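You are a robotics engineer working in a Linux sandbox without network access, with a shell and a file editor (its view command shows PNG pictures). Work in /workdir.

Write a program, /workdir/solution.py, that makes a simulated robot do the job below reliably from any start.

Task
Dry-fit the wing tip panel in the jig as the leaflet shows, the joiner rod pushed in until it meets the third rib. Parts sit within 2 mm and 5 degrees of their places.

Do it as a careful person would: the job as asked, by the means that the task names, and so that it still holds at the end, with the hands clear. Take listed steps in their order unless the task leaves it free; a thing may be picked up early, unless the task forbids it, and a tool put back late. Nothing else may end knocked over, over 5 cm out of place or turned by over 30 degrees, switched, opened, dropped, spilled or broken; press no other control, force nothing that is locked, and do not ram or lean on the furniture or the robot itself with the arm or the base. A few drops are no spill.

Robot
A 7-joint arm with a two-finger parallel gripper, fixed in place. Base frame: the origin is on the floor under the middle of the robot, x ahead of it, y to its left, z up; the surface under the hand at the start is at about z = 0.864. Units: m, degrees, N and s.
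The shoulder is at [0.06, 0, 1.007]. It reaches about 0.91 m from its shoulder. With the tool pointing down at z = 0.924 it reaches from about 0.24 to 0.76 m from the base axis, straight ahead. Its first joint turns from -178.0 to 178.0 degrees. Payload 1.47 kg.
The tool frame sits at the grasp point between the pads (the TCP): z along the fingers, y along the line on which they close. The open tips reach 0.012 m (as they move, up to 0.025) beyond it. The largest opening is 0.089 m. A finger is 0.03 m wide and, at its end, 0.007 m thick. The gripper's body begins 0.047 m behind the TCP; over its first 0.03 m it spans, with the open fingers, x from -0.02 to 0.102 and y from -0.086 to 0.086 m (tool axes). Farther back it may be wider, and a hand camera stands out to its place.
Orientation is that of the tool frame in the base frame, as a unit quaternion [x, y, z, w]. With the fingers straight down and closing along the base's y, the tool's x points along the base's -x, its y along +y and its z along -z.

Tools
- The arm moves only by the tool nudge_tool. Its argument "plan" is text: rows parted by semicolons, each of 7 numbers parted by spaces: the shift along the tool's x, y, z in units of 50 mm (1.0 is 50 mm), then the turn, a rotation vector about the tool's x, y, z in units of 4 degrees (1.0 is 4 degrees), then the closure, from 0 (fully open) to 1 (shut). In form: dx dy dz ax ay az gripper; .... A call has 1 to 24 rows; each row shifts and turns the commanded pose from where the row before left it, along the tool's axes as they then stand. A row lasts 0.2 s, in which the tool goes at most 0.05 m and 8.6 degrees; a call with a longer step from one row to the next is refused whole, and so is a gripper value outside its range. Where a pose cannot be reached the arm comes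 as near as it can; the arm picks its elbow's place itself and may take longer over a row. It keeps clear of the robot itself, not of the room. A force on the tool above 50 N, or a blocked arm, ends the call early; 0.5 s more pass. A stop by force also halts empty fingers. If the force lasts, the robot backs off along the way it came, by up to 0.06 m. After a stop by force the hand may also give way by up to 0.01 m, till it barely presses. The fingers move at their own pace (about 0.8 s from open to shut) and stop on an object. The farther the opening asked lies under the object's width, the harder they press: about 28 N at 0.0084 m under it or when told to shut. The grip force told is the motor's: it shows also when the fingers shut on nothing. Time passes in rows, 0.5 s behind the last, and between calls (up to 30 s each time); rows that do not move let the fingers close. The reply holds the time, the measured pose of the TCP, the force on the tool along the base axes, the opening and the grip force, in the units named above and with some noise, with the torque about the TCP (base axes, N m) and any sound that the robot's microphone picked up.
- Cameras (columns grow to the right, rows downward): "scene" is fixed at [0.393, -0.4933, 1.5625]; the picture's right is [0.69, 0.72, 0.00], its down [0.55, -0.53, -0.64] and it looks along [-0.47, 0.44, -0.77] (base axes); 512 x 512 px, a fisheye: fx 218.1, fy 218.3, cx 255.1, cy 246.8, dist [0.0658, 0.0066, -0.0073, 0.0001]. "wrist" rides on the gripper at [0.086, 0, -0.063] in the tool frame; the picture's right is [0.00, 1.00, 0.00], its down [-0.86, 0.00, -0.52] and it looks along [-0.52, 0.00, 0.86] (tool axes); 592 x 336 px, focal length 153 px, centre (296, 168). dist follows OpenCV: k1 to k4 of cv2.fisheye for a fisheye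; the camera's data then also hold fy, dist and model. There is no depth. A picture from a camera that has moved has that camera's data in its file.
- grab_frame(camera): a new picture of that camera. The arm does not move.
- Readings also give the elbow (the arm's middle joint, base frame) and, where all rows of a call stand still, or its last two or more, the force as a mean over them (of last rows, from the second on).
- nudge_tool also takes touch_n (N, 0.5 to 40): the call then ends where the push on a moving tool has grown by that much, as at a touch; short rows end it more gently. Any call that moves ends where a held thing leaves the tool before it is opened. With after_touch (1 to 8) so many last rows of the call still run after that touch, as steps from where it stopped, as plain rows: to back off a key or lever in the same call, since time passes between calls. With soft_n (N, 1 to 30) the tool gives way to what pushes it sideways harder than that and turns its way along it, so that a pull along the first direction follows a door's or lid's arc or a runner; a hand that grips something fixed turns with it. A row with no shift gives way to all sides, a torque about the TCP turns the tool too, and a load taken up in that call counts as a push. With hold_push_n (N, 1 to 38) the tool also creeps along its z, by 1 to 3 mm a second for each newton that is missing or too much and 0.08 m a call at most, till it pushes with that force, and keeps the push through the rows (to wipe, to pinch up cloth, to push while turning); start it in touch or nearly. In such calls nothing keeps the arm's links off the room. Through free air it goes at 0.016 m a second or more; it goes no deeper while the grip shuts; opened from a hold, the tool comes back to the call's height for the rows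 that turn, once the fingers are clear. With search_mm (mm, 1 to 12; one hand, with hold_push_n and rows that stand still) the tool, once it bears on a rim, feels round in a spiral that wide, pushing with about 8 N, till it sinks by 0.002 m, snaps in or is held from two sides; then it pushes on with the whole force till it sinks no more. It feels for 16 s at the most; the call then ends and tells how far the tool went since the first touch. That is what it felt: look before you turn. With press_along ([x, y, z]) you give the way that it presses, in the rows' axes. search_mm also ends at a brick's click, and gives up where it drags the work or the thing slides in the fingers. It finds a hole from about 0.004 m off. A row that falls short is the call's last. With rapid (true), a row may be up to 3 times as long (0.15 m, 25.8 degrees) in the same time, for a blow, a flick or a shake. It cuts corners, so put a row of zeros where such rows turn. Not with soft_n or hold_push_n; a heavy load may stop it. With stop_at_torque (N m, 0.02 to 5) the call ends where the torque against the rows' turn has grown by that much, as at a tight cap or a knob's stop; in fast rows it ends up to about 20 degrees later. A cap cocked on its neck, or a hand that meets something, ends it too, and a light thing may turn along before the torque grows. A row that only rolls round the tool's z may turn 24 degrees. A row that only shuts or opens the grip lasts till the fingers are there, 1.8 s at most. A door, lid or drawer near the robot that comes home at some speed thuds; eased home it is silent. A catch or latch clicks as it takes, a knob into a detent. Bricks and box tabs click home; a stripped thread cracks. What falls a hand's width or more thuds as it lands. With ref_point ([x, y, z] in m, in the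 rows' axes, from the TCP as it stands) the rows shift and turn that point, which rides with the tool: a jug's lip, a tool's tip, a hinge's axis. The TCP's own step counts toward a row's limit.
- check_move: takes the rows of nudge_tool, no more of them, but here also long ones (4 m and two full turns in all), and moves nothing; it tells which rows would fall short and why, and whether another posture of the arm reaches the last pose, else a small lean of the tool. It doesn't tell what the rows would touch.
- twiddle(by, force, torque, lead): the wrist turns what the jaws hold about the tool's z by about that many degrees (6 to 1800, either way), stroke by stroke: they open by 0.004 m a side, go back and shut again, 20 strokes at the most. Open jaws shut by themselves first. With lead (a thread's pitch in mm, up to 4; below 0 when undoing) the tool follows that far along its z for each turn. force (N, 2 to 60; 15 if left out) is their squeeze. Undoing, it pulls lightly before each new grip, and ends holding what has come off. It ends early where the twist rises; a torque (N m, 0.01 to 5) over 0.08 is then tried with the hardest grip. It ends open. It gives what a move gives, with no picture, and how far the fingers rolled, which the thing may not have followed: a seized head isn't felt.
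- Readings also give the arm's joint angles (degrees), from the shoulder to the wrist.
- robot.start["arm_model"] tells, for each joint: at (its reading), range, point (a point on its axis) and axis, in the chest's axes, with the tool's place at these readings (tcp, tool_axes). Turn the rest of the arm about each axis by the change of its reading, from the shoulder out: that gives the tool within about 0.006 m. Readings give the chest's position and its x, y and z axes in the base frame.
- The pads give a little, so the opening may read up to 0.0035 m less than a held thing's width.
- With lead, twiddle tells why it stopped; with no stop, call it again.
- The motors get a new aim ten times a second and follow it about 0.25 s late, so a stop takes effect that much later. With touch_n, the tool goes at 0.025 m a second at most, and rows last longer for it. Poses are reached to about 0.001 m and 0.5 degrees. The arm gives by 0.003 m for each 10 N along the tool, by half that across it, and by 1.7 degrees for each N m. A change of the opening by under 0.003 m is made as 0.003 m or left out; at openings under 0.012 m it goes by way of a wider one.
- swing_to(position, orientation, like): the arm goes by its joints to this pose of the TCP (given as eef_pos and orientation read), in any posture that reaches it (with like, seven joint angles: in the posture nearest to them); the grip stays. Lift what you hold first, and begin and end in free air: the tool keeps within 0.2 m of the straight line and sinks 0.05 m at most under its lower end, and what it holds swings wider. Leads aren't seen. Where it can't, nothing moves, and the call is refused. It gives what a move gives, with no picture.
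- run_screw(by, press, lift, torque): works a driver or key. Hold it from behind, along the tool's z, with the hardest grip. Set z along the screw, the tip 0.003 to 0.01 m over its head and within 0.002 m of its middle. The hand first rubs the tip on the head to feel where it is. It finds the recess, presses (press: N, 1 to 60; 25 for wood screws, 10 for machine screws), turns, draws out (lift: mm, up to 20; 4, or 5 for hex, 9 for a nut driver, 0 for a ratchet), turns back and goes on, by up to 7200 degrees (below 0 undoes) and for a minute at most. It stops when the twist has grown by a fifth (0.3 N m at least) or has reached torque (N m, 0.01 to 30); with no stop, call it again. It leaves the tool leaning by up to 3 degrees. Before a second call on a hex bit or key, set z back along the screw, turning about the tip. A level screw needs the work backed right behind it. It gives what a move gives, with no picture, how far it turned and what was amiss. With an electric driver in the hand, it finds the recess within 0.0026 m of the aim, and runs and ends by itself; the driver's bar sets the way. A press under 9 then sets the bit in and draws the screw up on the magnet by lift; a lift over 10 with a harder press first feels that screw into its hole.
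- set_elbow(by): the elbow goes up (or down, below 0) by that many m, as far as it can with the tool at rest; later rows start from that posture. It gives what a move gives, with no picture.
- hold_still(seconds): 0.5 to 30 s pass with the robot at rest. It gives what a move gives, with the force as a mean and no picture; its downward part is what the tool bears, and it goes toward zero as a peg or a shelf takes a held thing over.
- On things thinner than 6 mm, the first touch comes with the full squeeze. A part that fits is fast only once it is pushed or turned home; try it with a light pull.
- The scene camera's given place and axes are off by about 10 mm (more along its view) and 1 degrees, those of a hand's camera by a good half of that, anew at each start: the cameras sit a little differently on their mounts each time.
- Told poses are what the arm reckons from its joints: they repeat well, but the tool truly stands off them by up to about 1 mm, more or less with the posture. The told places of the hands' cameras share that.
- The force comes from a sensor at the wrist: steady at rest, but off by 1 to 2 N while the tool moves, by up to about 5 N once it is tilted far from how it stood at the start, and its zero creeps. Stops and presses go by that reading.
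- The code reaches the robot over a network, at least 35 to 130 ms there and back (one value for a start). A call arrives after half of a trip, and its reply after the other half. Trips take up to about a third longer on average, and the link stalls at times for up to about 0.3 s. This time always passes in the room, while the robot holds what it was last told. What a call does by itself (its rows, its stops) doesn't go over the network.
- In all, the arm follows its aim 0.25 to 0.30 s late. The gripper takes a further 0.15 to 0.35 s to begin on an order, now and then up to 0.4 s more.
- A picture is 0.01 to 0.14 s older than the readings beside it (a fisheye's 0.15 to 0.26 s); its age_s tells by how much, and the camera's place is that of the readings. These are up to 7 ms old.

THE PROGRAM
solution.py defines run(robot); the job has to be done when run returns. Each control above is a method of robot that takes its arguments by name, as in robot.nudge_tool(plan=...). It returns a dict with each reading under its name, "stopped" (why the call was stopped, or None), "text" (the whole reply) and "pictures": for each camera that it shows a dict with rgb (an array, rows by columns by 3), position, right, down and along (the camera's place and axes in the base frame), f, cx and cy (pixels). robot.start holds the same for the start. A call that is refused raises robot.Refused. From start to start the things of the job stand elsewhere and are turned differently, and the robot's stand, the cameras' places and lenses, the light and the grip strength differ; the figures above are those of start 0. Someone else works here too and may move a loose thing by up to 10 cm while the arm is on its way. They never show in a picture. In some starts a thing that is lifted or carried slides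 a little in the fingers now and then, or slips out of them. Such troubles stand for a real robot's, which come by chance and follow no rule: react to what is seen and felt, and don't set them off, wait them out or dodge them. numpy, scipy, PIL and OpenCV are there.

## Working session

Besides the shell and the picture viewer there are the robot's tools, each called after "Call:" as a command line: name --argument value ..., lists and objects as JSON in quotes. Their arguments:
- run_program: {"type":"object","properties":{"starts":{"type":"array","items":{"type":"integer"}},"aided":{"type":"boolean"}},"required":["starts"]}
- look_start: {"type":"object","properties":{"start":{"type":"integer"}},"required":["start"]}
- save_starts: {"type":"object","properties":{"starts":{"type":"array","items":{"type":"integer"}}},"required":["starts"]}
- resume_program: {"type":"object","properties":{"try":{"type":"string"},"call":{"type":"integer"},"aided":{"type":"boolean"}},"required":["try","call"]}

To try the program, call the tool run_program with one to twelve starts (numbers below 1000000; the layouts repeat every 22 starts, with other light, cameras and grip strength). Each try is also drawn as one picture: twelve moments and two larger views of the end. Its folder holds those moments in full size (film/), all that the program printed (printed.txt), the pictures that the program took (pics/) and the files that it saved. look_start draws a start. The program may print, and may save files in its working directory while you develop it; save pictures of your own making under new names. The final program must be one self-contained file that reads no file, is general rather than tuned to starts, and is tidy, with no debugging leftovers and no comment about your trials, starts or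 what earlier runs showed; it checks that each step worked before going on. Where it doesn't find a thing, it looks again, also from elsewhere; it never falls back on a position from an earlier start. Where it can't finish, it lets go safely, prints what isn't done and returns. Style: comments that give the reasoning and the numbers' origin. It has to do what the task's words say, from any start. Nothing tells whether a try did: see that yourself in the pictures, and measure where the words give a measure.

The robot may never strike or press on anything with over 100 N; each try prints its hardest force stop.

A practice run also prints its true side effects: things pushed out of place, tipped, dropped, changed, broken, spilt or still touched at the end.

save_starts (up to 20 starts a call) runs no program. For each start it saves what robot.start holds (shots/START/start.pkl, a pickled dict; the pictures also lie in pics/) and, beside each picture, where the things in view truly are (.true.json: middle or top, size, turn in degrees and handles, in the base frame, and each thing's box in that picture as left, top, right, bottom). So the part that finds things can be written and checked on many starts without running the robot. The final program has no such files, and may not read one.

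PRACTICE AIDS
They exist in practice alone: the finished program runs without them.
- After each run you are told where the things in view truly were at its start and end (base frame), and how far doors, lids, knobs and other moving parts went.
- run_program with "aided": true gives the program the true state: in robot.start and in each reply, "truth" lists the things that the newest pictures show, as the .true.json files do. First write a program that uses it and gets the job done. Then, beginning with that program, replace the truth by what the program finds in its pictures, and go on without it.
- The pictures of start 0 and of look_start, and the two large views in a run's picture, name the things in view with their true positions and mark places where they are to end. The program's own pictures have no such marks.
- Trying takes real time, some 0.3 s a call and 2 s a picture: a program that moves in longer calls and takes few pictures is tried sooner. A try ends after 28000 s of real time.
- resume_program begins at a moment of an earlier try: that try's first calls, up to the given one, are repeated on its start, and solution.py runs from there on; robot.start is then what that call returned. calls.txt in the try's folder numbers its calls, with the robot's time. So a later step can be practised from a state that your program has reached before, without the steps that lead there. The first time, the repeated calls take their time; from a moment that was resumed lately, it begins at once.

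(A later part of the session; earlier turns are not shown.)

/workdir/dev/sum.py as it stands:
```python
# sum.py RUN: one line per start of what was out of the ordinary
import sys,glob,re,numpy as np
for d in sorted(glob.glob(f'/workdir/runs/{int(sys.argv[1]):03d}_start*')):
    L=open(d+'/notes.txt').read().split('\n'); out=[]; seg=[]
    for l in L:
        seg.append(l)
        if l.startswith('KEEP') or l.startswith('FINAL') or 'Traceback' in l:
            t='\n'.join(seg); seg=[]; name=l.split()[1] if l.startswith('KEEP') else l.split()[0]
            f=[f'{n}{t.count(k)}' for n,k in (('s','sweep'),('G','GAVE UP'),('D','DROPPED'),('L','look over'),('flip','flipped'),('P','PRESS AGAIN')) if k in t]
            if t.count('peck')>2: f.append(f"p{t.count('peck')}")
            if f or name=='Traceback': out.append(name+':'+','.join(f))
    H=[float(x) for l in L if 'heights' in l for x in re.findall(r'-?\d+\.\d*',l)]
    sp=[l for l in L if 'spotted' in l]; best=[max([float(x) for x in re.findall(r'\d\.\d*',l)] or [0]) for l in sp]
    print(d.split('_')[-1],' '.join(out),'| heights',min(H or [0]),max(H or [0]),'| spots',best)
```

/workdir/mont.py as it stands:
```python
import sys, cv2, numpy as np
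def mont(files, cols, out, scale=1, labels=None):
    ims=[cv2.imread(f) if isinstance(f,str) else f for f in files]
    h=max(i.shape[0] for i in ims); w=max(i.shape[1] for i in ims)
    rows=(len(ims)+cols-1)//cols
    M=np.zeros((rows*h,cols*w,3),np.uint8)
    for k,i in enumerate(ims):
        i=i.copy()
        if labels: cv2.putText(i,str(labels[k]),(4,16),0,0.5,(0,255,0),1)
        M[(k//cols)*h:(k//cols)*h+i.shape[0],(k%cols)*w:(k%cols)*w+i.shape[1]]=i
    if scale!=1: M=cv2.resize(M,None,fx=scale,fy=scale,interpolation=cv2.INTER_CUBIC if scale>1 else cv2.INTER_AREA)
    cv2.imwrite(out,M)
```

Call:
run_program --starts '[74,75,76,77,78,79,80,81,82,83,84,85]' --aided true

```text
start 74: the program ran to its end; ended at 875 s after 626 calls; force stops 0; side effects: none; picture: runs/039_start74/film.png
truly, at the start (base frame, m): slotted main spar middle [0.132, 0.476, 0.884], turned -50.0 degrees; notched trailing edge middle [0.158, 0.498, 0.886], turned -50.0 degrees; bored root rib middle [0.397, 0.26, 0.886], turned -56.0 degrees; bored root rib middle [0.35, 0.329, 0.886], turned -56.0 degrees; outer rib middle [0.335, 0.352, 0.886], turned -56.0 degrees; outer rib middle [0.366, 0.306, 0.886], turned -56.0 degrees; outer rib middle [0.382, 0.283, 0.886], turned -56.0 degrees; outer rib middle [0.413, 0.236, 0.886], turned -56.0 degrees; slotted tip block middle [0.059, 0.777, 0.877], turned 130.0 degrees; leading edge dowel middle [0.096, 0.446, 0.883], turned -50.0 degrees; square top spar middle [0.113, 0.461, 0.883], turned -50.0 degrees; carbon joiner rod middle [-0.058, 0.635, 0.884], turned -32.0 degrees; rib holder middle [0.372, 0.293, 0.872], turned -56.0 degrees
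truly, at the end (base frame, m): slotted main spar middle [0.244, 0.569, 0.889], turned -45.0 degrees; notched trailing edge middle [0.319, 0.644, 0.884], turned -45.0 degrees; bored root rib middle [0.208, 0.64, 0.893], turned -45.0 degrees; bored root rib middle [0.173, 0.675, 0.893], turned -45.0 degrees; outer rib middle [0.244, 0.604, 0.893], turned -45.0 degrees; outer rib middle [0.279, 0.569, 0.893], turned -45.0 degrees; outer rib middle [0.315, 0.534, 0.893], turned -45.0 degrees; outer rib middle [0.35, 0.498, 0.893], turned -45.0 degrees; slotted tip block middle [0.356, 0.487, 0.893], turned -45.0 degrees; leading edge dowel middle [0.208, 0.549, 0.893], turned -45.0 degrees; square top spar middle [0.236, 0.576, 0.904], turned -45.0 degrees; carbon joiner rod middle [0.196, 0.65, 0.892], turned 135.0 degrees; wing panel leaflet middle [0.476, 0.717, 1.179], turned -45.0 degrees; stick rest middle [0.13, 0.475, 0.873], turned -50.0 degrees; joiner rest middle [-0.058, 0.636, 0.873], turned -32.0 degrees; waxed paper carton middle [0.544, 0.573, 0.889], turned -51.0 degrees
finished

start 75: the program ran to its end; ended at 933 s after 643 calls; force stops 0; side effects: none; picture: runs/039_start75/film.png
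truly, at the start (base frame, m): slotted main spar middle [0.289, 0.392, 0.884], turned -52.0 degrees; notched trailing edge middle [0.315, 0.413, 0.886], turned -52.0 degrees; bored root rib middle [0.582, 0.19, 0.886], turned -27.0 degrees; bored root rib middle [0.507, 0.228, 0.886], turned -27.0 degrees; outer rib middle [0.482, 0.241, 0.886], turned -27.0 degrees; outer rib middle [0.532, 0.216, 0.886], turned -27.0 degrees; outer rib middle [0.557, 0.203, 0.886], turned -27.0 degrees; outer rib middle [0.607, 0.178, 0.886], turned -27.0 degrees; slotted tip block middle [0.066, 0.771, 0.877], turned -99.0 degrees; leading edge dowel middle [0.251, 0.363, 0.883], turned -52.0 degrees; square top spar middle [0.27, 0.377, 0.883], turned -52.0 degrees; carbon joiner rod middle [0.152, 0.631, 0.884], turned -59.0 degrees; rib holder middle [0.543, 0.207, 0.872], turned -27.0 degrees; stick rest middle [0.287, 0.391, 0.873], turned -52.0 degrees
truly, at the end (base frame, m): slotted main spar middle [0.385, 0.498, 0.889], turned -45.0 degrees; notched trailing edge middle [0.461, 0.574, 0.884], turned -45.0 degrees; bored root rib middle [0.35, 0.569, 0.893], turned -45.0 degrees; bored root rib middle [0.315, 0.604, 0.893], turned -45.0 degrees; outer rib middle [0.385, 0.533, 0.893], turned -45.0 degrees; outer rib middle [0.42, 0.498, 0.893], turned -45.0 degrees; outer rib middle [0.456, 0.463, 0.893], turned -45.0 degrees; outer rib middle [0.491, 0.427, 0.893], turned -45.0 degrees; slotted tip block middle [0.497, 0.417, 0.893], turned -45.0 degrees; leading edge dowel middle [0.349, 0.478, 0.893], turned -45.0 degrees; square top spar middle [0.377, 0.506, 0.904], turned -45.0 degrees; carbon joiner rod middle [0.338, 0.579, 0.892], turned 135.0 degrees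; joiner rest middle [0.153, 0.631, 0.873], turned -59.0 degrees; wing panel leaflet middle [0.617, 0.646, 1.179], turned -45.0 degrees; stick rest middle [0.287, 0.391, 0.873], turned -52.0 degrees; waxed paper carton middle [0.686, 0.502, 0.889], turned -51.0 degrees
finished

start 76: the program ran to its end; ended at 950 s after 628 calls; force stops 0; side effects: none; picture: runs/039_start76/film.png
truly, at the start (base frame, m): slotted main spar middle [0.19, 0.489, 0.884], turned -54.0 degrees; notched trailing edge middle [0.217, 0.508, 0.886], turned -54.0 degrees; bored root rib middle [0.541, 0.274, 0.886], turned -80.0 degrees; bored root rib middle [0.527, 0.356, 0.886], turned -80.0 degrees; outer rib middle [0.522, 0.384, 0.886], turned -80.0 degrees; outer rib middle [0.532, 0.329, 0.886], turned -80.0 degrees; outer rib middle [0.536, 0.301, 0.886], turned -80.0 degrees; outer rib middle [0.546, 0.246, 0.886], turned -80.0 degrees; slotted tip block middle [0.12, 0.768, 0.877], turned -101.0 degrees; leading edge dowel middle [0.151, 0.461, 0.883], turned -54.0 degrees; square top spar middle [0.17, 0.475, 0.883], turned -54.0 degrees; rib holder middle [0.532, 0.315, 0.872], turned -80.0 degrees; stick rest middle [0.188, 0.487, 0.873], turned -54.0 degrees; wing panel leaflet middle [0.553, 0.714, 1.179], turned -44.0 degrees
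truly, at the end (base frame, m): slotted main spar middle [0.315, 0.569, 0.889], turned -45.0 degrees; notched trailing edge middle [0.39, 0.645, 0.884], turned -45.0 degrees; bored root rib middle [0.279, 0.639, 0.893], turned -45.0 degrees; bored root rib middle [0.244, 0.675, 0.893], turned -45.0 degrees; outer rib middle [0.315, 0.604, 0.893], turned -45.0 degrees; outer rib middle [0.35, 0.569, 0.893], turned -45.0 degrees; outer rib middle [0.385, 0.533, 0.893], turned -45.0 degrees; slotted tip block middle [0.427, 0.487, 0.893], turned -45.0 degrees; leading edge dowel middle [0.278, 0.549, 0.893], turned -45.0 degrees; square top spar middle [0.306, 0.577, 0.904], turned -45.0 degrees; carbon joiner rod middle [0.267, 0.65, 0.892], turned 135.0 degrees; stick rest middle [0.188, 0.487, 0.873], turned -55.0 degrees; wing panel leaflet middle [0.553, 0.714, 1.179], turned -44.0 degrees; upper right workbench drawer middle [0.283, 0.54, 0.72], slid to 0.0 (shut 0.0, open 0.3); waxed paper carton middle [0.615, 0.573, 0.889], turned -51.0 degrees; balsa sheet middle [0.138, 1.015, 0.872], turned -43.0 degrees
truly, parts that move: upper right workbench drawer slides from 0 (shut) to 300 (open) mm: 0 at the start, 0 to 0 on the way, 0 at the end; lower right workbench drawer slides from 0 (shut) to 300 (open) mm: 0 at the start, 0 to 0 on the way, 0 at the end
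finished

start 77: the program ran to its end; ended at 920 s after 654 calls; force stops 0; side effects: none; picture: runs/039_start77/film.png
truly, at the start (base frame, m): slotted main spar middle [0.26, 0.336, 0.884], turned -46.0 degrees; notched trailing edge middle [0.284, 0.359, 0.886], turned -46.0 degrees; bored root rib middle [0.563, 0.184, 0.886], turned -68.0 degrees; bored root rib middle [0.532, 0.262, 0.886], turned -68.0 degrees; outer rib middle [0.521, 0.288, 0.886], turned -68.0 degrees; outer rib middle [0.542, 0.236, 0.886], turned -68.0 degrees; outer rib middle [0.553, 0.21, 0.886], turned -68.0 degrees; outer rib middle [0.574, 0.158, 0.886], turned -68.0 degrees; slotted tip block middle [-0.013, 0.719, 0.877], turned -47.0 degrees; leading edge dowel middle [0.226, 0.303, 0.883], turned -46.0 degrees; square top spar middle [0.242, 0.319, 0.883], turned -46.0 degrees; carbon joiner rod middle [0.084, 0.576, 0.884], turned -79.0 degrees; rib holder middle [0.545, 0.222, 0.872], turned -68.0 degrees; stick rest middle [0.258, 0.335, 0.873], turned -46.0 degrees
truly, at the end (base frame, m): slotted main spar middle [0.35, 0.463, 0.889], turned -45.0 degrees; notched trailing edge middle [0.426, 0.539, 0.884], turned -45.0 degrees; bored root rib middle [0.315, 0.533, 0.893], turned -45.0 degrees; bored root rib middle [0.279, 0.568, 0.893], turned -45.0 degrees; outer rib middle [0.35, 0.498, 0.893], turned -45.0 degrees; outer rib middle [0.385, 0.463, 0.893], turned -45.0 degrees; outer rib middle [0.421, 0.428, 0.893], turned -45.0 degrees; slotted tip block middle [0.462, 0.382, 0.893], turned -45.0 degrees; leading edge dowel middle [0.314, 0.443, 0.893], turned -45.0 degrees; square top spar middle [0.342, 0.47, 0.904], turned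 -45.0 degrees; carbon joiner rod middle [0.302, 0.544, 0.892], turned 135.0 degrees; wing panel leaflet middle [0.582, 0.611, 1.179], turned -45.0 degrees; joiner rest middle [0.085, 0.577, 0.873], turned -79.0 degrees; stick rest middle [0.258, 0.335, 0.873], turned -47.0 degrees; waxed paper carton middle [0.65, 0.467, 0.889], turned -51.0 degrees; balsa sheet middle [0.174, 0.909, 0.872], turned -43.0 degrees
finished

start 78: the program ran to its end; ended at 934 s after 614 calls; force stops 0; side effects: none; picture: runs/039_start78/film.png
truly, at the start (base frame, m): slotted main spar middle [0.295, 0.378, 0.884], turned -49.0 degrees; notched trailing edge middle [0.321, 0.4, 0.886], turned -49.0 degrees; bored root rib middle [0.561, 0.177, 0.886], turned -64.0 degrees; bored root rib middle [0.524, 0.253, 0.886], turned -64.0 degrees; outer rib middle [0.512, 0.278, 0.886], turned -64.0 degrees; outer rib middle [0.537, 0.228, 0.886], turned -64.0 degrees; outer rib middle [0.549, 0.202, 0.886], turned -64.0 degrees; outer rib middle [0.573, 0.152, 0.886], turned -64.0 degrees; slotted tip block middle [0.202, 0.717, 0.877], turned 163.0 degrees; leading edge dowel middle [0.259, 0.347, 0.883], turned -49.0 degrees; square top spar middle [0.277, 0.362, 0.883], turned -49.0 degrees; carbon joiner rod middle [0.096, 0.588, 0.884], turned -12.0 degrees; stick rest middle [0.294, 0.377, 0.873], turned -49.0 degrees; rib holder middle [0.541, 0.214, 0.872], turned -64.0 degrees; wing panel leaflet middle [0.619, 0.638, 1.179], turned -45.0 degrees
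truly, at the end (base frame, m): slotted main spar middle [0.386, 0.498, 0.889], turned -45.0 degrees; notched trailing edge middle [0.461, 0.574, 0.884], turned -45.0 degrees; bored root rib middle [0.351, 0.569, 0.893], turned -45.0 degrees; bored root rib middle [0.315, 0.604, 0.893], turned -45.0 degrees; outer rib middle [0.386, 0.533, 0.893], turned -45.0 degrees; outer rib middle [0.421, 0.498, 0.893], turned -45.0 degrees; outer rib middle [0.456, 0.463, 0.893], turned -45.0 degrees; outer rib middle [0.491, 0.427, 0.893], turned -45.0 degrees; slotted tip block middle [0.498, 0.417, 0.893], turned -45.0 degrees; leading edge dowel middle [0.35, 0.478, 0.893], turned -45.0 degrees; square top spar middle [0.377, 0.506, 0.904], turned -45.0 degrees; carbon joiner rod middle [0.338, 0.58, 0.892], turned 135.0 degrees; wing panel leaflet middle [0.619, 0.638, 1.179], turned -45.0 degrees; stick rest middle [0.293, 0.377, 0.873], turned -49.0 degrees; joiner rest middle [0.096, 0.589, 0.873], turned -12.0 degrees; waxed paper carton middle [0.686, 0.502, 0.889], turned -51.0 degrees
finished

start 79: the program ran to its end; ended at 910 s after 605 calls; force stops 0; side effects: none; picture: runs/039_start79/film.png
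truly, at the start (base frame, m): slotted main spar middle [0.214, 0.398, 0.884], turned -39.0 degrees; notched trailing edge middle [0.236, 0.425, 0.886], turned -39.0 degrees; bored root rib middle [0.603, 0.257, 0.886], turned -57.0 degrees; bored root rib middle [0.557, 0.328, 0.886], turned -57.0 degrees; outer rib middle [0.541, 0.351, 0.886], turned -57.0 degrees; outer rib middle [0.572, 0.304, 0.886], turned -57.0 degrees; outer rib middle [0.588, 0.281, 0.886], turned -57.0 degrees; outer rib middle [0.618, 0.234, 0.886], turned -57.0 degrees; slotted tip block middle [0.096, 0.764, 0.877], turned 35.0 degrees; leading edge dowel middle [0.184, 0.362, 0.883], turned -39.0 degrees; square top spar middle [0.199, 0.38, 0.883], turned -39.0 degrees; carbon joiner rod middle [0.018, 0.622, 0.884], turned -54.0 degrees; joiner rest middle [0.019, 0.622, 0.873], turned -54.0 degrees; stick rest middle [0.213, 0.397, 0.873], turned -39.0 degrees
truly, at the end (base frame, m): slotted main spar middle [0.315, 0.498, 0.889], turned -45.0 degrees; notched trailing edge middle [0.39, 0.574, 0.884], turned -45.0 degrees; bored root rib middle [0.279, 0.569, 0.893], turned -45.0 degrees; bored root rib middle [0.244, 0.604, 0.893], turned -45.0 degrees; outer rib middle [0.315, 0.533, 0.893], turned -45.0 degrees; outer rib middle [0.35, 0.498, 0.893], turned -45.0 degrees; outer rib middle [0.385, 0.463, 0.893], turned -45.0 degrees; outer rib middle [0.42, 0.427, 0.893], turned -45.0 degrees; slotted tip block middle [0.427, 0.417, 0.893], turned -45.0 degrees; leading edge dowel middle [0.279, 0.478, 0.893], turned -45.0 degrees; square top spar middle [0.307, 0.505, 0.904], turned -45.0 degrees; carbon joiner rod middle [0.267, 0.579, 0.892], turned 135.0 degrees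; wing panel leaflet middle [0.556, 0.639, 1.179], turned -47.0 degrees; stick rest middle [0.213, 0.397, 0.873], turned -39.0 degrees; joiner rest middle [0.019, 0.622, 0.873], turned -54.0 degrees; waxed paper carton middle [0.615, 0.502, 0.889], turned -51.0 degrees
truly, parts that move: upper right workbench drawer slides from 0 (shut) to 300 (open) mm: 0 at the start, 0 to 0 on the way, 0 at the end
finished

start 80: the program ran to its end; ended at 868 s after 617 calls; force stops 0; side effects: none; picture: runs/039_start80/film.png
truly, at the start (base frame, m): slotted main spar middle [0.273, 0.423, 0.884], turned -45.0 degrees; notched trailing edge middle [0.297, 0.447, 0.886], turned -45.0 degrees; bored root rib middle [0.632, 0.252, 0.886], turned -16.0 degrees; bored root rib middle [0.552, 0.275, 0.886], turned -16.0 degrees; outer rib middle [0.525, 0.283, 0.886], turned -16.0 degrees; outer rib middle [0.579, 0.267, 0.886], turned -16.0 degrees; outer rib middle [0.605, 0.259, 0.886], turned -16.0 degrees; outer rib middle [0.659, 0.244, 0.886], turned -16.0 degrees; slotted tip block middle [0.156, 0.689, 0.877], turned -103.0 degrees; leading edge dowel middle [0.239, 0.389, 0.883], turned -45.0 degrees; square top spar middle [0.256, 0.406, 0.883], turned -45.0 degrees; carbon joiner rod middle [0.081, 0.633, 0.884], turned -60.0 degrees; stick rest middle [0.271, 0.421, 0.873], turned -45.0 degrees; wing panel leaflet middle [0.613, 0.649, 1.179], turned -46.0 degrees
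truly, at the end (base frame, m): slotted main spar middle [0.385, 0.498, 0.889], turned -45.0 degrees; notched trailing edge middle [0.461, 0.574, 0.884], turned -45.0 degrees; bored root rib middle [0.35, 0.569, 0.893], turned -45.0 degrees; bored root rib middle [0.315, 0.604, 0.893], turned -45.0 degrees; outer rib middle [0.385, 0.533, 0.893], turned -45.0 degrees; outer rib middle [0.42, 0.498, 0.893], turned -45.0 degrees; outer rib middle [0.456, 0.463, 0.893], turned -45.0 degrees; outer rib middle [0.491, 0.427, 0.893], turned -45.0 degrees; slotted tip block middle [0.497, 0.416, 0.893], turned -44.0 degrees; leading edge dowel middle [0.349, 0.478, 0.893], turned -45.0 degrees; square top spar middle [0.377, 0.506, 0.904], turned -45.0 degrees; carbon joiner rod middle [0.338, 0.58, 0.892], turned 135.0 degrees; wing panel leaflet middle [0.613, 0.649, 1.179], turned -46.0 degrees; stick rest middle [0.271, 0.421, 0.873], turned -45.0 degrees; joiner rest middle [0.082, 0.633, 0.873], turned -60.0 degrees; waxed paper carton middle [0.686, 0.502, 0.889], turned -51.0 degrees
truly, parts that move: upper right workbench drawer slides from 0 (shut) to 300 (open) mm: 0 at the start, 0 to 0 on the way, 0 at the end
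finished

start 81: the program ran to its end; ended at 931 s after 626 calls; force stops 0; side effects: none; picture: runs/039_start81/film.png
truly, at the start (base frame, m): slotted main spar middle [0.237, 0.378, 0.884], turned -44.0 degrees; notched trailing edge middle [0.261, 0.402, 0.886], turned -44.0 degrees; bored root rib middle [0.515, 0.133, 0.886], turned -61.0 degrees; bored root rib middle [0.474, 0.207, 0.886], turned -61.0 degrees; outer rib middle [0.461, 0.231, 0.886], turned -61.0 degrees; outer rib middle [0.488, 0.182, 0.886], turned -61.0 degrees; outer rib middle [0.502, 0.158, 0.886], turned -61.0 degrees; outer rib middle [0.529, 0.109, 0.886], turned -61.0 degrees; slotted tip block middle [0.174, 0.71, 0.877], turned -123.0 degrees; leading edge dowel middle [0.204, 0.344, 0.883], turned -44.0 degrees; square top spar middle [0.221, 0.361, 0.883], turned -44.0 degrees; carbon joiner rod middle [0.038, 0.619, 0.884], turned -20.0 degrees; rib holder middle [0.493, 0.169, 0.872], turned -61.0 degrees
truly, at the end (base frame, m): slotted main spar middle [0.35, 0.463, 0.889], turned -45.0 degrees; notched trailing edge middle [0.426, 0.538, 0.884], turned -45.0 degrees; bored root rib middle [0.315, 0.533, 0.893], turned -45.0 degrees; bored root rib middle [0.279, 0.569, 0.893], turned -45.0 degrees; outer rib middle [0.35, 0.498, 0.893], turned -45.0 degrees; outer rib middle [0.385, 0.463, 0.893], turned -45.0 degrees; outer rib middle [0.421, 0.428, 0.893], turned -45.0 degrees; outer rib middle [0.456, 0.392, 0.893], turned -45.0 degrees; slotted tip block middle [0.462, 0.381, 0.893], turned -45.0 degrees; leading edge dowel middle [0.314, 0.443, 0.893], turned -45.0 degrees; square top spar middle [0.341, 0.471, 0.904], turned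 -45.0 degrees; carbon joiner rod middle [0.302, 0.544, 0.892], turned 135.0 degrees; wing panel leaflet middle [0.578, 0.616, 1.179], turned -45.0 degrees; stick rest middle [0.237, 0.377, 0.873], turned -45.0 degrees; joiner rest middle [0.039, 0.62, 0.873], turned -20.0 degrees; waxed paper carton middle [0.65, 0.467, 0.889], turned -51.0 degrees
truly, parts that move: upper right workbench drawer slides from 0 (shut) to 300 (open) mm: 0 at the start, 0 to 0 on the way, 0 at the end
finished

start 82: the program ran to its end; ended at 1126 s after 756 calls; force stops 0; side effects: none; picture: runs/039_start82/film.png
truly, at the start (base frame, m): slotted main spar middle [0.215, 0.401, 0.884], turned -47.0 degrees; notched trailing edge middle [0.24, 0.424, 0.886], turned -47.0 degrees; bored root rib middle [0.485, 0.215, 0.886], turned -48.0 degrees; bored root rib middle [0.429, 0.278, 0.886], turned -48.0 degrees; outer rib middle [0.411, 0.299, 0.886], turned -48.0 degrees; outer rib middle [0.448, 0.257, 0.886], turned -48.0 degrees; outer rib middle [0.467, 0.236, 0.886], turned -48.0 degrees; outer rib middle [0.504, 0.194, 0.886], turned -48.0 degrees; slotted tip block middle [0.04, 0.707, 0.877], turned 90.0 degrees; leading edge dowel middle [0.181, 0.368, 0.883], turned -47.0 degrees; square top spar middle [0.198, 0.384, 0.883], turned -47.0 degrees; carbon joiner rod middle [0.019, 0.549, 0.884], turned -43.0 degrees; rib holder middle [0.455, 0.245, 0.872], turned -48.0 degrees; stick rest middle [0.214, 0.399, 0.873], turned -47.0 degrees
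truly, at the end (base frame, m): slotted main spar middle [0.315, 0.498, 0.889], turned -45.0 degrees; notched trailing edge middle [0.39, 0.574, 0.884], turned -45.0 degrees; bored root rib middle [0.279, 0.569, 0.893], turned -45.0 degrees; bored root rib middle [0.244, 0.604, 0.893], turned -45.0 degrees; outer rib middle [0.315, 0.533, 0.893], turned -45.0 degrees; outer rib middle [0.35, 0.498, 0.893], turned -45.0 degrees; outer rib middle [0.385, 0.463, 0.893], turned -45.0 degrees; outer rib middle [0.421, 0.427, 0.893], turned -45.0 degrees; slotted tip block middle [0.426, 0.417, 0.893], turned -45.0 degrees; leading edge dowel middle [0.279, 0.479, 0.893], turned -45.0 degrees; square top spar middle [0.306, 0.506, 0.904], turned -45.0 degrees; carbon joiner rod middle [0.267, 0.58, 0.892], turned 135.0 degrees; wing panel leaflet middle [0.547, 0.646, 1.179], turned -45.0 degrees; stick rest middle [0.214, 0.399, 0.873], turned -47.0 degrees; upper right workbench drawer middle [0.283, 0.469, 0.72], slid to 0.0 (shut 0.0, open 0.3); joiner rest middle [0.02, 0.549, 0.873], turned -43.0 degrees
truly, parts that move: upper right workbench drawer slides from 0 (shut) to 300 (open) mm: 0 at the start, 0 to 0 on the way, 0 at the end; lower right workbench drawer slides from 0 (shut) to 300 (open) mm: 0 at the start, 0 to 0 on the way, 0 at the end
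finished

start 83: the program ran to its end; ended at 943 s after 637 calls; force stops 0; side effects: none; picture: runs/039_start83/film.png
truly, at the start (base frame, m): slotted main spar middle [0.175, 0.431, 0.884], turned -52.0 degrees; notched trailing edge middle [0.202, 0.451, 0.886], turned -52.0 degrees; bored root rib middle [0.522, 0.392, 0.886], turned -44.0 degrees; bored root rib middle [0.462, 0.451, 0.886], turned -44.0 degrees; outer rib middle [0.442, 0.471, 0.886], turned -44.0 degrees; outer rib middle [0.482, 0.431, 0.886], turned -44.0 degrees; outer rib middle [0.502, 0.412, 0.886], turned -44.0 degrees; outer rib middle [0.542, 0.373, 0.886], turned -44.0 degrees; slotted tip block middle [-0.084, 0.769, 0.877], turned 124.0 degrees; leading edge dowel middle [0.138, 0.402, 0.883], turned -52.0 degrees; square top spar middle [0.156, 0.416, 0.883], turned -52.0 degrees; carbon joiner rod middle [0.02, 0.707, 0.884], turned -63.0 degrees; rib holder middle [0.491, 0.42, 0.872], turned -44.0 degrees; stick rest middle [0.173, 0.429, 0.873], turned -52.0 degrees; waxed paper carton middle [0.544, 0.573, 0.889], turned -51.0 degrees
truly, at the end (base frame, m): slotted main spar middle [0.244, 0.569, 0.889], turned -45.0 degrees; notched trailing edge middle [0.32, 0.644, 0.884], turned -45.0 degrees; bored root rib middle [0.209, 0.639, 0.893], turned -45.0 degrees; bored root rib middle [0.173, 0.674, 0.893], turned -45.0 degrees; outer rib middle [0.244, 0.604, 0.893], turned -45.0 degrees; outer rib middle [0.279, 0.568, 0.893], turned -45.0 degrees; outer rib middle [0.315, 0.533, 0.893], turned -45.0 degrees; outer rib middle [0.35, 0.498, 0.893], turned -45.0 degrees; slotted tip block middle [0.356, 0.487, 0.893], turned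 -45.0 degrees; leading edge dowel middle [0.208, 0.549, 0.893], turned -45.0 degrees; square top spar middle [0.236, 0.576, 0.904], turned -45.0 degrees; carbon joiner rod middle [0.196, 0.65, 0.892], turned 135.0 degrees; joiner rest middle [0.021, 0.707, 0.873], turned -63.0 degrees; wing panel leaflet middle [0.476, 0.717, 1.179], turned -45.0 degrees; stick rest middle [0.173, 0.429, 0.873], turned -53.0 degrees; waxed paper carton middle [0.544, 0.573, 0.889], turned -51.0 degrees
finished

start 84: the program ran to its end; ended at 912 s after 590 calls; force stops 0; side effects: none; picture: runs/039_start84/film.png
truly, at the start (base frame, m): slotted main spar middle [0.476, 0.179, 0.884], turned -95.0 degrees; notched trailing edge middle [0.51, 0.176, 0.886], turned -95.0 degrees; bored root rib middle [0.683, -0.133, 0.886], turned -77.0 degrees; bored root rib middle [0.664, -0.051, 0.886], turned -77.0 degrees; outer rib middle [0.658, -0.024, 0.886], turned -77.0 degrees; outer rib middle [0.67, -0.078, 0.886], turned -77.0 degrees; outer rib middle [0.677, -0.105, 0.886], turned -77.0 degrees; outer rib middle [0.69, -0.16, 0.886], turned -77.0 degrees; slotted tip block middle [0.471, 0.578, 0.877], turned 5.0 degrees; leading edge dowel middle [0.429, 0.183, 0.883], turned -95.0 degrees; square top spar middle [0.453, 0.181, 0.883], turned -95.0 degrees; carbon joiner rod middle [0.526, 0.573, 0.884], turned -97.0 degrees; stick rest middle [0.474, 0.179, 0.873], turned -95.0 degrees; rib holder middle [0.671, -0.092, 0.872], turned -77.0 degrees
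truly, at the end (base frame, m): slotted main spar middle [0.625, 0.229, 0.889], turned -90.0 degrees; notched trailing edge middle [0.732, 0.229, 0.884], turned -90.0 degrees; bored root rib middle [0.65, 0.305, 0.893], turned -90.0 degrees; bored root rib middle [0.649, 0.354, 0.893], turned -90.0 degrees; outer rib middle [0.65, 0.254, 0.893], turned -90.0 degrees; outer rib middle [0.65, 0.205, 0.893], turned -90.0 degrees; outer rib middle [0.65, 0.155, 0.893], turned -90.0 degrees; outer rib middle [0.65, 0.105, 0.893], turned -90.0 degrees; slotted tip block middle [0.647, 0.092, 0.893], turned -90.0 degrees; leading edge dowel middle [0.585, 0.241, 0.893], turned -90.0 degrees; square top spar middle [0.625, 0.241, 0.904], turned -90.0 degrees; carbon joiner rod middle [0.649, 0.321, 0.892], turned 90.0 degrees; wing panel leaflet middle [0.895, 0.164, 1.179], turned -89.0 degrees; upper right workbench drawer middle [0.582, 0.231, 0.72], slid to 0.0 (shut 0.0, open 0.3); stick rest middle [0.474, 0.179, 0.873], turned -95.0 degrees; joiner rest middle [0.527, 0.572, 0.873], turned -97.0 degrees
truly, parts that move: upper right workbench drawer slides from 0 (shut) to 300 (open) mm: 0 at the start, 0 to 0 on the way, 0 at the end; lower right workbench drawer slides from 0 (shut) to 300 (open) mm: 0 at the start, 0 to 0 on the way, 0 at the end; upper left workbench drawer slides from 0 (shut) to 300 (open) mm: 0 at the start, 0 to 0 on the way, 0 at the end
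finished

start 85: the program ran to its end; ended at 1010 s after 721 calls; force stops 0; side effects: none; picture: runs/039_start85/film.png
truly, at the start (base frame, m): slotted main spar middle [0.213, 0.381, 0.884], turned -44.0 degrees; notched trailing edge middle [0.237, 0.405, 0.886], turned -44.0 degrees; bored root rib middle [0.558, 0.235, 0.886], turned -64.0 degrees; bored root rib middle [0.521, 0.311, 0.886], turned -64.0 degrees; outer rib middle [0.509, 0.336, 0.886], turned -64.0 degrees; outer rib middle [0.534, 0.285, 0.886], turned -64.0 degrees; outer rib middle [0.546, 0.26, 0.886], turned -64.0 degrees; outer rib middle [0.571, 0.21, 0.886], turned -64.0 degrees; slotted tip block middle [0.066, 0.756, 0.877], turned 109.0 degrees; leading edge dowel middle [0.18, 0.347, 0.883], turned -44.0 degrees; square top spar middle [0.196, 0.364, 0.883], turned -44.0 degrees; carbon joiner rod middle [0.059, 0.564, 0.884], turned -55.0 degrees; stick rest middle [0.211, 0.379, 0.873], turned -44.0 degrees; joiner rest middle [0.06, 0.565, 0.873], turned -55.0 degrees; wing panel leaflet middle [0.547, 0.646, 1.179], turned -45.0 degrees
truly, at the end (base frame, m): slotted main spar middle [0.315, 0.498, 0.889], turned -45.0 degrees; notched trailing edge middle [0.39, 0.574, 0.884], turned -45.0 degrees; bored root rib middle [0.28, 0.569, 0.893], turned -45.0 degrees; bored root rib middle [0.244, 0.604, 0.893], turned -45.0 degrees; outer rib middle [0.315, 0.533, 0.893], turned -45.0 degrees; outer rib middle [0.35, 0.498, 0.893], turned -45.0 degrees; outer rib middle [0.385, 0.462, 0.893], turned -45.0 degrees; outer rib middle [0.421, 0.427, 0.893], turned -45.0 degrees; slotted tip block middle [0.427, 0.416, 0.893], turned -45.0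 degrees; leading edge dowel middle [0.279, 0.478, 0.893], turned -45.0 degrees; square top spar middle [0.307, 0.506, 0.904], turned -45.0 degrees; carbon joiner rod middle [0.267, 0.58, 0.892], turned 135.0 degrees; wing panel leaflet middle [0.547, 0.646, 1.179], turned -45.0 degrees; joiner rest middle [0.06, 0.565, 0.873], turned -54.0 degrees; stick rest middle [0.211, 0.379, 0.873], turned -44.0 degrees; waxed paper carton middle [0.615, 0.502, 0.889], turned -51.0 degrees
finished
```

```bash
cd /workdir; python3 dev/sum.py 039; grep -h -c . runs/039_start*/notes.txt | tr '\n' ' '; grep -l "TROUBLE\|DROPPED\|GAVE" runs/039_start*/notes.txt
```

```text
start74 rib2:s1 rib4:s3 rib6:s2 nose:s1 cap:s1 | heights -1.3 0.1 | spots [0.84, 0.41, 0.82, 0, 0, 0.99, 0, 0, 0.8]
start75 rib1:s2 rib2:s1 rib3:s1 rib4:s3 nose:s1 rod:p5 | heights -1.4 -0.1 | spots [0.78, 0.46, 0.73, 0, 0, 0, 1.0, 0.62, 0, 0.61, 1.0, 0.31, 0.35, 0.8]
start76 rib1:s1 rib3:s1 rib4:s2 rib5:s1 rib6:s2 cap:s1 | heights -1.6 -0.1 | spots [0.72, 0.84, 0, 0, 0.73, 0, 0, 0.84]
start77 spar:s2 rib2:s2 rib4:s1 rib5:s1 rib6:s1 cap:s1 rod:L1 | heights -1.3 -0.1 | spots [0.71, 0.8, 0, 0, 0.67, 0.74, 0, 0, 0.77]
start78 rib1:s1 rib2:s2 rib3:s1 rib4:s1 cap:s2 | heights -1.1 0.1 | spots [0.78, 0.21, 0.77, 0, 0, 0.91, 0.72]
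start79 rib1:s2 rib4:s1 nose:s2 | heights -1.5 -0.0 | spots [0.85, 0.22, 0.27, 0, 0, 0.85, 0, 0, 0, 1.0, 0, 0, 0.87]
start80 spar:s1 rib3:s3 nose:s2 cap:s2 | heights -1.2 0.2 | spots [0.9, 0.44, 0.89, 0, 0, 0.82, 0.79]
start81 edge:s1 rib1:s1 rib4:s1 rib5:s1 rib6:s1 block:s2 cap:s2 | heights -1.5 -0.1 | spots [0.87, 0.28, 0.84, 0, 0, 0, 1.0, 0, 0, 0.82]
start82 spar:s1 rib1:s6 rib2:s1 rib3:s1 rib4:s1 rib5:s1 block:s1,D1,L2,P1 | heights -1.5 0.1 | spots [0.86, 0.89, 0, 0, 0.84, 0.77]
start83 rib1:s1 rib2:s1 rib3:s2 rib4:s1 rib5:s1 rib6:s1 | heights -1.1 0.1 | spots [0.85, 0.31, 0.26, 0.17, 0, 0.86, 0, 0, 0.84, 0, 0, 0.88]
start84 rib1:s2 rib6:s2 block:s1 | heights -1.5 0.1 | spots [0.83, 0.16, 0.86, 0, 0, 0.89, 0, 0, 0.88]
start85 spar:s1 rib2:s3 rib4:s2 rib6:D1,L1,P1 nose:s1 cap:s1 | heights -1.6 -0.1 | spots [0.83, 0.38, 0.92, 0, 0, 0, 1.0, 0.81]
256 258 258 267 257 251 249 258 303 269 238 301 runs/039_start82/notes.txt
runs/039_start85/notes.txt
```

View /workdir/runs/039_start76/film.png

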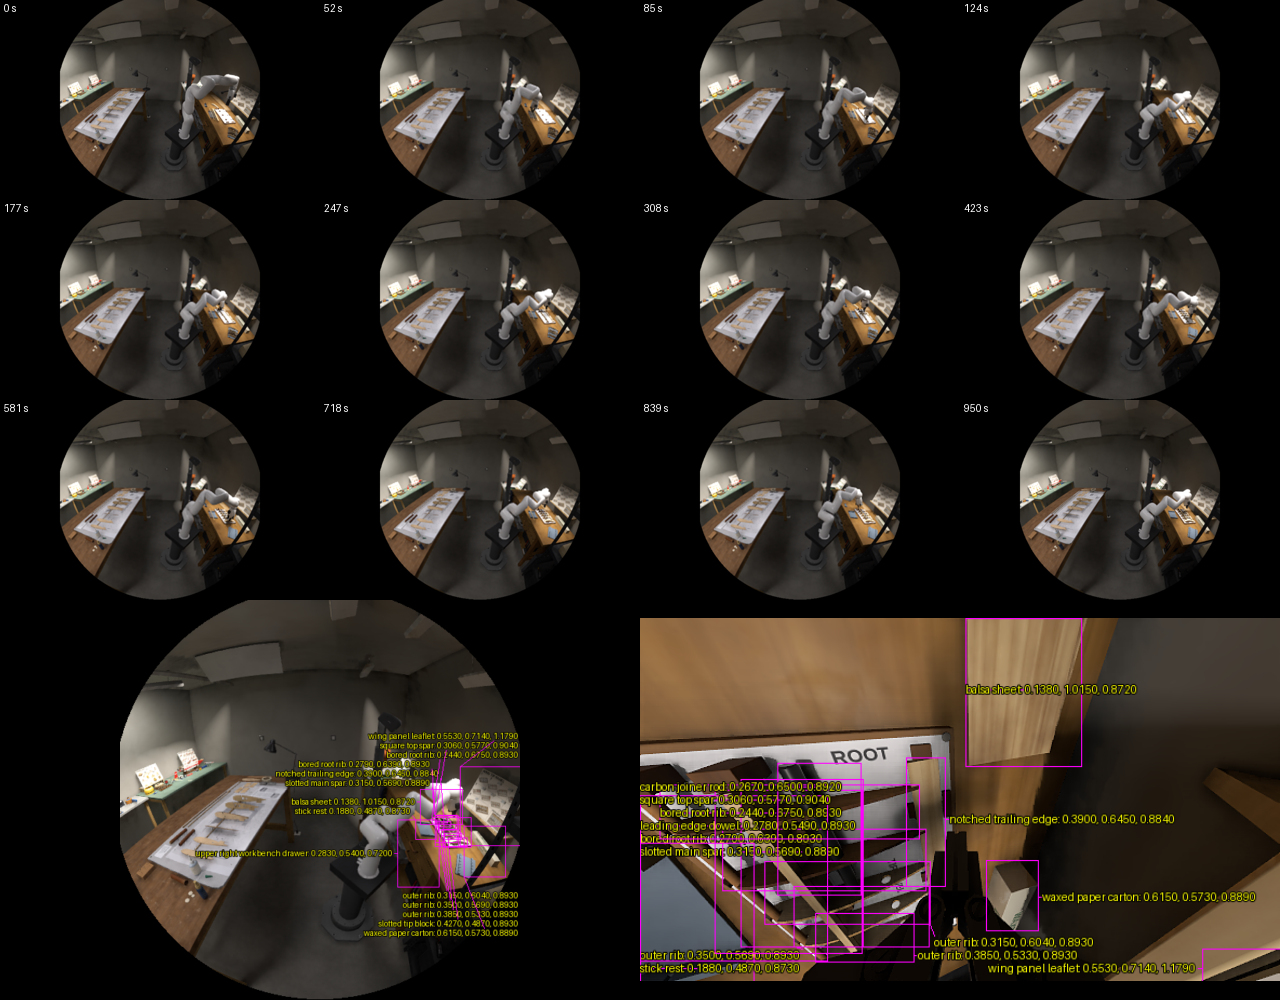

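```bash
cd /workdir; cat dev/short.sh; dev/short.sh 039 77 cap rod | grep -v elbow | head -30; echo; dev/short.sh 039 82 rib6 block | grep -v elbow | head -50; echo; dev/short.sh 039 85 rib5 rib6 | grep -v elbow | head -30
```

```text
#!/bin/bash
# short.sh RUN START FROM TO: notes between two KEEP marks, compact
sed -n "/KEEP $3 /,/KEEP $4 /p" runs/$(printf %03d $1)_start$2/notes.txt | grep -v '^    [a-z].*(.*)\|~~\|\^\^' | python3 -c "
import sys,re
for l in sys.stdin: print(re.sub(r'\[ ','[',re.sub(r' +',' ',re.sub(r'-?\d+\.\d*',lambda m:(f'{float(m.group()):.1f}' if abs(float(m.group()))<20 else f'{float(m.group()):.0f}').replace('-0.0','0').replace('.0','') if not re.match(r'0\.\d\d?$',m.group()) or '[' not in l or m.start()<l.find(']') or l[m.end():].count(']') else m.group(),l.rstrip()))))
"

dev/short.sh: line 3: printf: 039: invalid octal number
sed: can't read runs/003_start77/notes.txt: No such file or directory
dev/short.sh: line 3: printf: 039: invalid octal number
sed: can't read runs/003_start82/notes.txt: No such file or directory
dev/short.sh: line 3: printf: 039: invalid octal number
sed: can't read runs/003_start85/notes.txt: No such file or directory
```

```bash
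cd /workdir; cat dev/track.py | head -40; cat dev/lib.py | head -60
```

```text
# track.py RUN START name-part jigx t0 t1: hand and the named parts near that jig x, whenever they change
exec(open('/workdir/dev/lib.py').read())
L=runlog(int(sys.argv[1]),int(sys.argv[2])); J=L['jig']; yaw=angles(J)[0]; t0,t1=map(float,sys.argv[3:5]); want=[a.split('@') for a in sys.argv[5:]]; last=None
for c in L['calls']:
    if not t0<=c['t']<=t1: continue
    out=[]
    for w in want:
        T=[(carry(inv(J),1000*np.array(t['centre'])),t) for t in c['truth'] or [] if w[0] in t['name']]
        if len(w)>1: T=[e for e in T if abs(e[0][0]-float(w[1]))<15 and abs(e[0][1])<90]
        out+=[np.r_[p,(wrap(t['yaw']-yaw)+90)%180-90,t['tilt']] for p,t in T[:1]]
    now=np.concatenate(out) if out else np.zeros(1)
    if last is None or len(now)!=len(last) or np.abs(now-last).max()>1.2:
        last=now; print(c['t'],' '.join(f'{x:.1f}' for x in six(inv(J)@handof(c))[:3]),'w',round(1000*c['grip_width'],1),'F',' '.join(f'{x:.1f}' for x in J[:3,:3].T@c['contact_force']),'S' if c['stopped'] else '','|',' | '.join(' '.join(f'{x:.1f}' for x in o) for o in out))
# offline access to the program's parts
import sys, glob, pickle, json, time
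sys.path.insert(0,'/workdir')
from mont import mont
exec(compile(''.join(open(_f).read() for _f in sorted(glob.glob('/workdir/src/[1-7]*.py'))),'src','exec'))
np.set_printoptions(precision=2,suppress=True,linewidth=170)
def old(run,k,cam=None):
    d=pickle.load(open(glob.glob(f'/workdir/runs/{run}*/*_{k:02d}.pkl')[0],'rb'))
    T=np.eye(4); T[:3,:3]=d['R']; T[:3,3]=d['eef']*1000; hand=T@inv(TOOL)
    if cam is None: cam=Camera(d,hand)
    return View(cam,d,hand,d['w']*1000)
class FakeRobot:
    def __init__(s,n): s.start=pickle.load(open(f'/workdir/shots/{n}/start.pkl','rb'))
def paint(view,groups=(),scale=2,gamma=.7,others=()):
    im=cv2.resize(view.image[...,::-1],None,fx=scale,fy=scale,interpolation=cv2.INTER_CUBIC); im=(255*np.clip(im,0,1)**gamma).astype(np.uint8)
    cols=[(0,255,0),(255,0,255),(255,255,0),(0,0,255),(0,255,255)]
    for k,(pose,parts) in enumerate(groups):
        p,n=view.outline(pose,parts,others,1.5)
        for q in (view.pixels(carry(pose,p))+.5)*scale-.5: im[int(round(q[1])),int(round(q[0]))]=cols[k%5]
    return im
def six(p): return np.r_[p[:3,3],angles(p)]
def runlog(run,start):
    d=glob.glob(f'/workdir/runs/{run:03d}_start{start}')[0]; L=pickle.load(open(d+'/log.pkl','rb')); L['dir']=d
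    L['files']=sorted(f for f in glob.glob(d+'/pics/*_wrist.png') if not f.endswith('000_wrist.png')); return L
def getview(L,k,cam=None):
    e=L['views'][k]; f=L['files'][k]; pic=json.load(open(f[:-3]+'json')); pic['rgb']=cv2.imread(f)[...,::-1].copy()
    if cam is None:
        cam=Camera(pic,e['hand']); cam.told,cam.mount,cam.focal,cam.centre=e['told'],e['mount'],e['focal'],e['centre']
    return View(cam,pic,e['hand'],e['opening'])
def dimfit(items,par,build,prior=1.0,sigma=(1,1,1,.3,.3,.3),reaches=(2,1.5,1.25,1.25),others=()):
    """items: list of [view,pose]; build(par)->parts. Fits the dims and each view's pose."""
    keys=list(par); p0=np.array([par[k] for k in keys],float); x=p0.copy(); G=[it[1] for it in items]
    def E(x):
        out=[]
        for part in build(dict(zip(keys,x))): out.append(carry(part.pose,np.vstack([q.edges[:,:2] for q in part.shape])))
        return np.vstack(out)
    pr=np.array([prior.get(k,1.0) if isinstance(prior,dict) else prior for k in keys])
    for reach in reaches:
        parts=build(dict(zip(keys,x))); E0=E(x); dE=np.stack([(E(x+.01*e)-E0)/.01 for e in np.eye(len(x))],-1)
        n=len(x); N=n+6*len(items); H=np.zeros((N,N)); b=np.zeros(N); res=[]
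        for i,it in enumerate(items):
            v=it[0]; it[1]=fit([v],it[1],parts,sigma,others,reaches=(reach,)).pose; pose=it[1]
            P,nr=v.outline(pose,parts,others)
            d=E0[:,1]-E0[:,0]; t=np.clip(np.einsum('nej,ej->ne',P[:,None]-E0[None,:,0],d)/((d*d).sum(1)+1e-9),0,1)
            k=norm(E0[None,:,0]+t[...,None]*d-P[:,None],axis=2).argmin(1); t=t[np.arange(len(P)),k][:,None,None]
            px,J6=slopes(lambda s:v.pixels(carry(pose@twist(s),P)),6); J6=np.einsum('ni,nij->nj',nr,J6)
            Jd=np.einsum('nj,njk->nk',J6[:,:3],(1-t)*dE[k,0]+t*dE[k,1]); o,w=v.nearest_edges(px,nr,reach); res.append(o[w>.3])
            w=w/(1+(o/(reach/3))**2)/.4**2; J=np.c_[Jd,J6]; ix=np.r_[:n,n+6*i:n+6*i+6]
            H[np.ix_(ix,ix)]+=J.T@(w[:,None]*J); b[ix]+=J.T@(w*o)
            h=1/np.array(sigma)**2; H[ix[n:],ix[n:]]+=h; b[ix[n:]]-=h*untwist(inv(G[i])@pose)
        H[range(n),range(n)]+=1/pr**2; b[:n]-=(x-p0)/pr**2; s=np.linalg.solve(H,b); x+=s[:n]
        for i,it in enumerate(items): it[1]=it[1]@twist(s[n+6*i:n+6*i+6])
    print('mad',1.48*np.median(np.abs(np.concatenate(res))))
    r=dict(zip(keys,x)); print({k:round(float(v),2) for k,v in r.items()}); return r
def survey3():
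    V=[old('006',0)]; cam=V[0].camera; V+=[old('006',k,cam) for k in range(1,61)]
    J=frame(267,523,880,-45); seen=[fit([v],comb(v,J,alone(JIG),(9,9,6,0,0,0),(1.5,1.5,2,1,1,1))[0],alone(JIG),[5,5,5,1,1,1],reaches=(3,2,1.5,1.25)).pose for v in V[:30]]
    J=calibrate(cam,V[:30],seen,880.3); print(six(J),untwist(inv(cam.told)@cam.mount)); return V,J
def views3():
    m,J=pickle.load(open('/workdir/dev/cal3.pkl','rb')); V=[old('006',0)]; cam=V[0].camera; cam.mount=m
```

```bash
cd /workdir; dev/short.sh 39 77 cap rod | grep -v elbow | head -24; echo; dev/short.sh 39 82 rib6 block | grep -v elbow | head -40; echo; dev/short.sh 39 85 rib5 rib6 | grep -v elbow | head -20; python3 dev/track.py 39 77 600 760 joiner\ rod | head
```

```text
KEEP cap t 734
 spotted joiner rest []
 spotted joiner rest []
 spotted joiner rest [0.3 0.8]
joiner rod stand [-0.1 -0.1 -1.1 0.1 0.2 -0.2] 0.69
 part [9.8 0.1 -0.1 0.1 0 0 ] 0.88
 grip 21 [-0.4 -0.3 0.8] [-0.1 -0.5 5 0 -0.2 0.1]
joiner rod stand [0.4 0.2 -1.2 0 0.2 -0.3] 0.67
 part [0.5 0.1 -0.1 0 0 0 ] 0.84
 look over [-269 -142 1.7 146 0 0 ] t 765 search 0
 stand [-0.1 -0.7 -0.2 -0.3 0 0.1] 0.61
 part [0.1 0.8 0.2 0.1 -0.6 0] 0.77
 grip 10 [-0.1 0 0.1] [0.3 -0.4 0.1 0.1 0.1 -0.1]
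 plan True -2.1 [-0.1 -0.6 0.6 ]
 peck 0 0 [6.7 -11.4 12.1 -0.1 0.1 0.1] [-0.3 -0.2 0 ]
 eased True [-248 -11.3 4.8 -0.1 0.1 0] [-0.4 -0.3 0.5 ]
 eased True [-209 -11.1 4.7 -0.1 0.1 0] [-0.1 -0.3 0.7 ]
 peck 0 0 [6.7 -11.2 11.9 -0.1 0 0] [-0.1 -0.1 0.2 ]
 eased True [-198 -11.1 4.8 -0.1 0.1 0] [-0.3 -0.4 0.7 ]
 fed [-52 -11.3 12.4 -0.1 0 0] [0 -0.1 0.2 ]
 pushed -0.1 [-1.1 -0.2 0.1 ]
 heights [-0.1]
 press (-100, -40, 27)
 down True -0.3 [-0.2 0.2 -0.3 -0.2 0.1 -0.2] [-0.4 -0.6 0.5 ]

KEEP rib6 t 503
 spotted tip block []
 spotted tip block []
 spotted tip block [0.3 0.3 0.6 0.8]
 flips 0.8
tip block stand [0.8 -0.1 -0.5 -0.1 -0.6 -0.3] 0.96
 part [0.1 0 0.2 0 0.6 -0.4] 0.99
 grip 19.6 [-0.4 -0.7 0.5] [-0.1 -0.1 0 0.2 -0.1 0.1]
 down True 4.9 [-0.1 0.5 5 0.2 -0.2 0.2] [0.1 -1 0.4 ]
 sweep [0 1.5 0 0 0 0 ] [] [-0.5 -1.9 4.1 ]
 down True 1.4 [-0.8 0 1.4 0 -0.1 -0.1] [-0.1 -0.8 1.2 ]
 flips 0.9
tip block stand [-0.1 -0.3 -0.2 0.1 0 -0.2] 1
 part [0.1 0 -0.1 0 0.3 0] 1
 grip 19.6 [-0.5 -0.2 0.8] [-0.3 0.3 -0.3 0 -0.1 -0.1 ]
DROPPED the tip block slipped out of the fingers
 look over [235 -90 51 27 0 0 ] t 588 search 0
 seek [261 -96 5.3 -4.2 -0.4 0 ] 0.43
 seek [261 -96 5.3 -4.2 -0.4 0 ] 0.43
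 seek [261 -96 5.3 -4.2 -0.4 0 ] 0.43
 look over [261 -96 5.3 -4.2 0 0 ] t 592 search 1
 seek [261 -96 5.3 -4.2 -0.4 0 ] 0.43
 seek [261 -96 5.3 -4.2 -0.4 0 ] 0.43
 seek [261 -96 5.3 -4.2 -0.4 0 ] 0.43
 flips 0.8
tip block stand [0.2 -0.2 -0.4 -0.1 0 -0.2] 0.96
 part [0.1 0 -0.1 0 0.2 0] 0.98
 grip 19.6 [-0.4 -0.5 0.2] [0 -0.2 -0.6 0.1 0.1 -0.1]
 in hand [0.4 -0.1 0.2 0.1 1 0.5] 0.9 19.6 jig [-0.2 -0.1 0 0.1 0.1 0]
 down True 6.8 [-0.2 0.7 6.8 0 0.2 0.1] [0.2 -0.5 0.8 ]
 press (145, -28, 27)
 down True -1.3 [0.1 0.2 -1.3 -0.2 -0.1 0.1] [0.4 -0.7 1.1 ]
 press (145, 45, 11.7)
 down True -1.2 [-0.2 0 -1.2 -0.1 0 0.1] [0.6 -0.3 0.7 ]
 heights [-1.3 -1.2]
PRESS AGAIN
 press (125, 45, 11.7)
 down True -1.3 [-0.5 0.2 -1.3 -0.1 -0.2 0.1] [0.7 -0.7 0.6 ]
 press (125, -28, 27)
 down True -1.2 [0 0 -1.2 -0.1 -0.2 -0.1] [0.4 -1.1 1 ]

KEEP rib5 t 413
rib 6 of the holder stand [0.1 -0.1 -0.5 0 0 -0.3] 0.88
 part [0.4 0 -0.1 0.1 -0.1 0] 0.98
 grip 3.2 [0.3 0.4 0.7] [0 0.3 -0.2 0 0 0.1]
DROPPED the rib 6 of the holder slipped out of the fingers
 look over [385 -58 31 71 0 0 ] t 429 search 0
 stand [-0.3 0.1 -0.2 0 -0.2 -0.2] 0.85
 part [1.6 -0.2 -0.9 -0.2 -0.2 0.2] 0.89
rib 6 of the holder stand [0.2 0.1 -0.2 -0.1 -0.1 -0.2] 0.9
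 part [1.5 0.1 0.1 -0.1 -0.2 0.2] 0.94
 grip 3.2 [0 0.5 0.3] [-0.1 -0.2 -0.5 -0.1 0.3 -0.1]
 in hand [0 -0.2 0.2 0.2 -0.1 0.3] 0.9 3.2 jig [0 -0.2 -0.1 0 0 -0.1]
 slot [0.4 -0.1 -0.3] 0.9 notch [0.6 0.3 -0.4] 0.96
 down True 1 [0.1 -0.1 1 2.5 0 0] [-0.1 0.1 1.3 ]
 down True 3.1 [0.2 -0.3 0.3 1.6 -0.1 0] [0 0.7 1.3 ]
 press (125, 45, 11.7)
 down True -1.4 [-0.4 0.5 -1.4 -0.2 0 0] [-0.1 0.4 1.2 ]
 press (125, -28, 27)
 down True -0.9 [0 -0.4 -0.9 -0.2 -0.1 -0.1] [-0.3 0.1 1.3 ]
 heights [-1.4 -0.9]
600.1 -50.1 -73.5 8.0 w 16.8 F -0.1 -0.2 0.1  | -268.1 -142.7 3.9 -34.0 13.0
```

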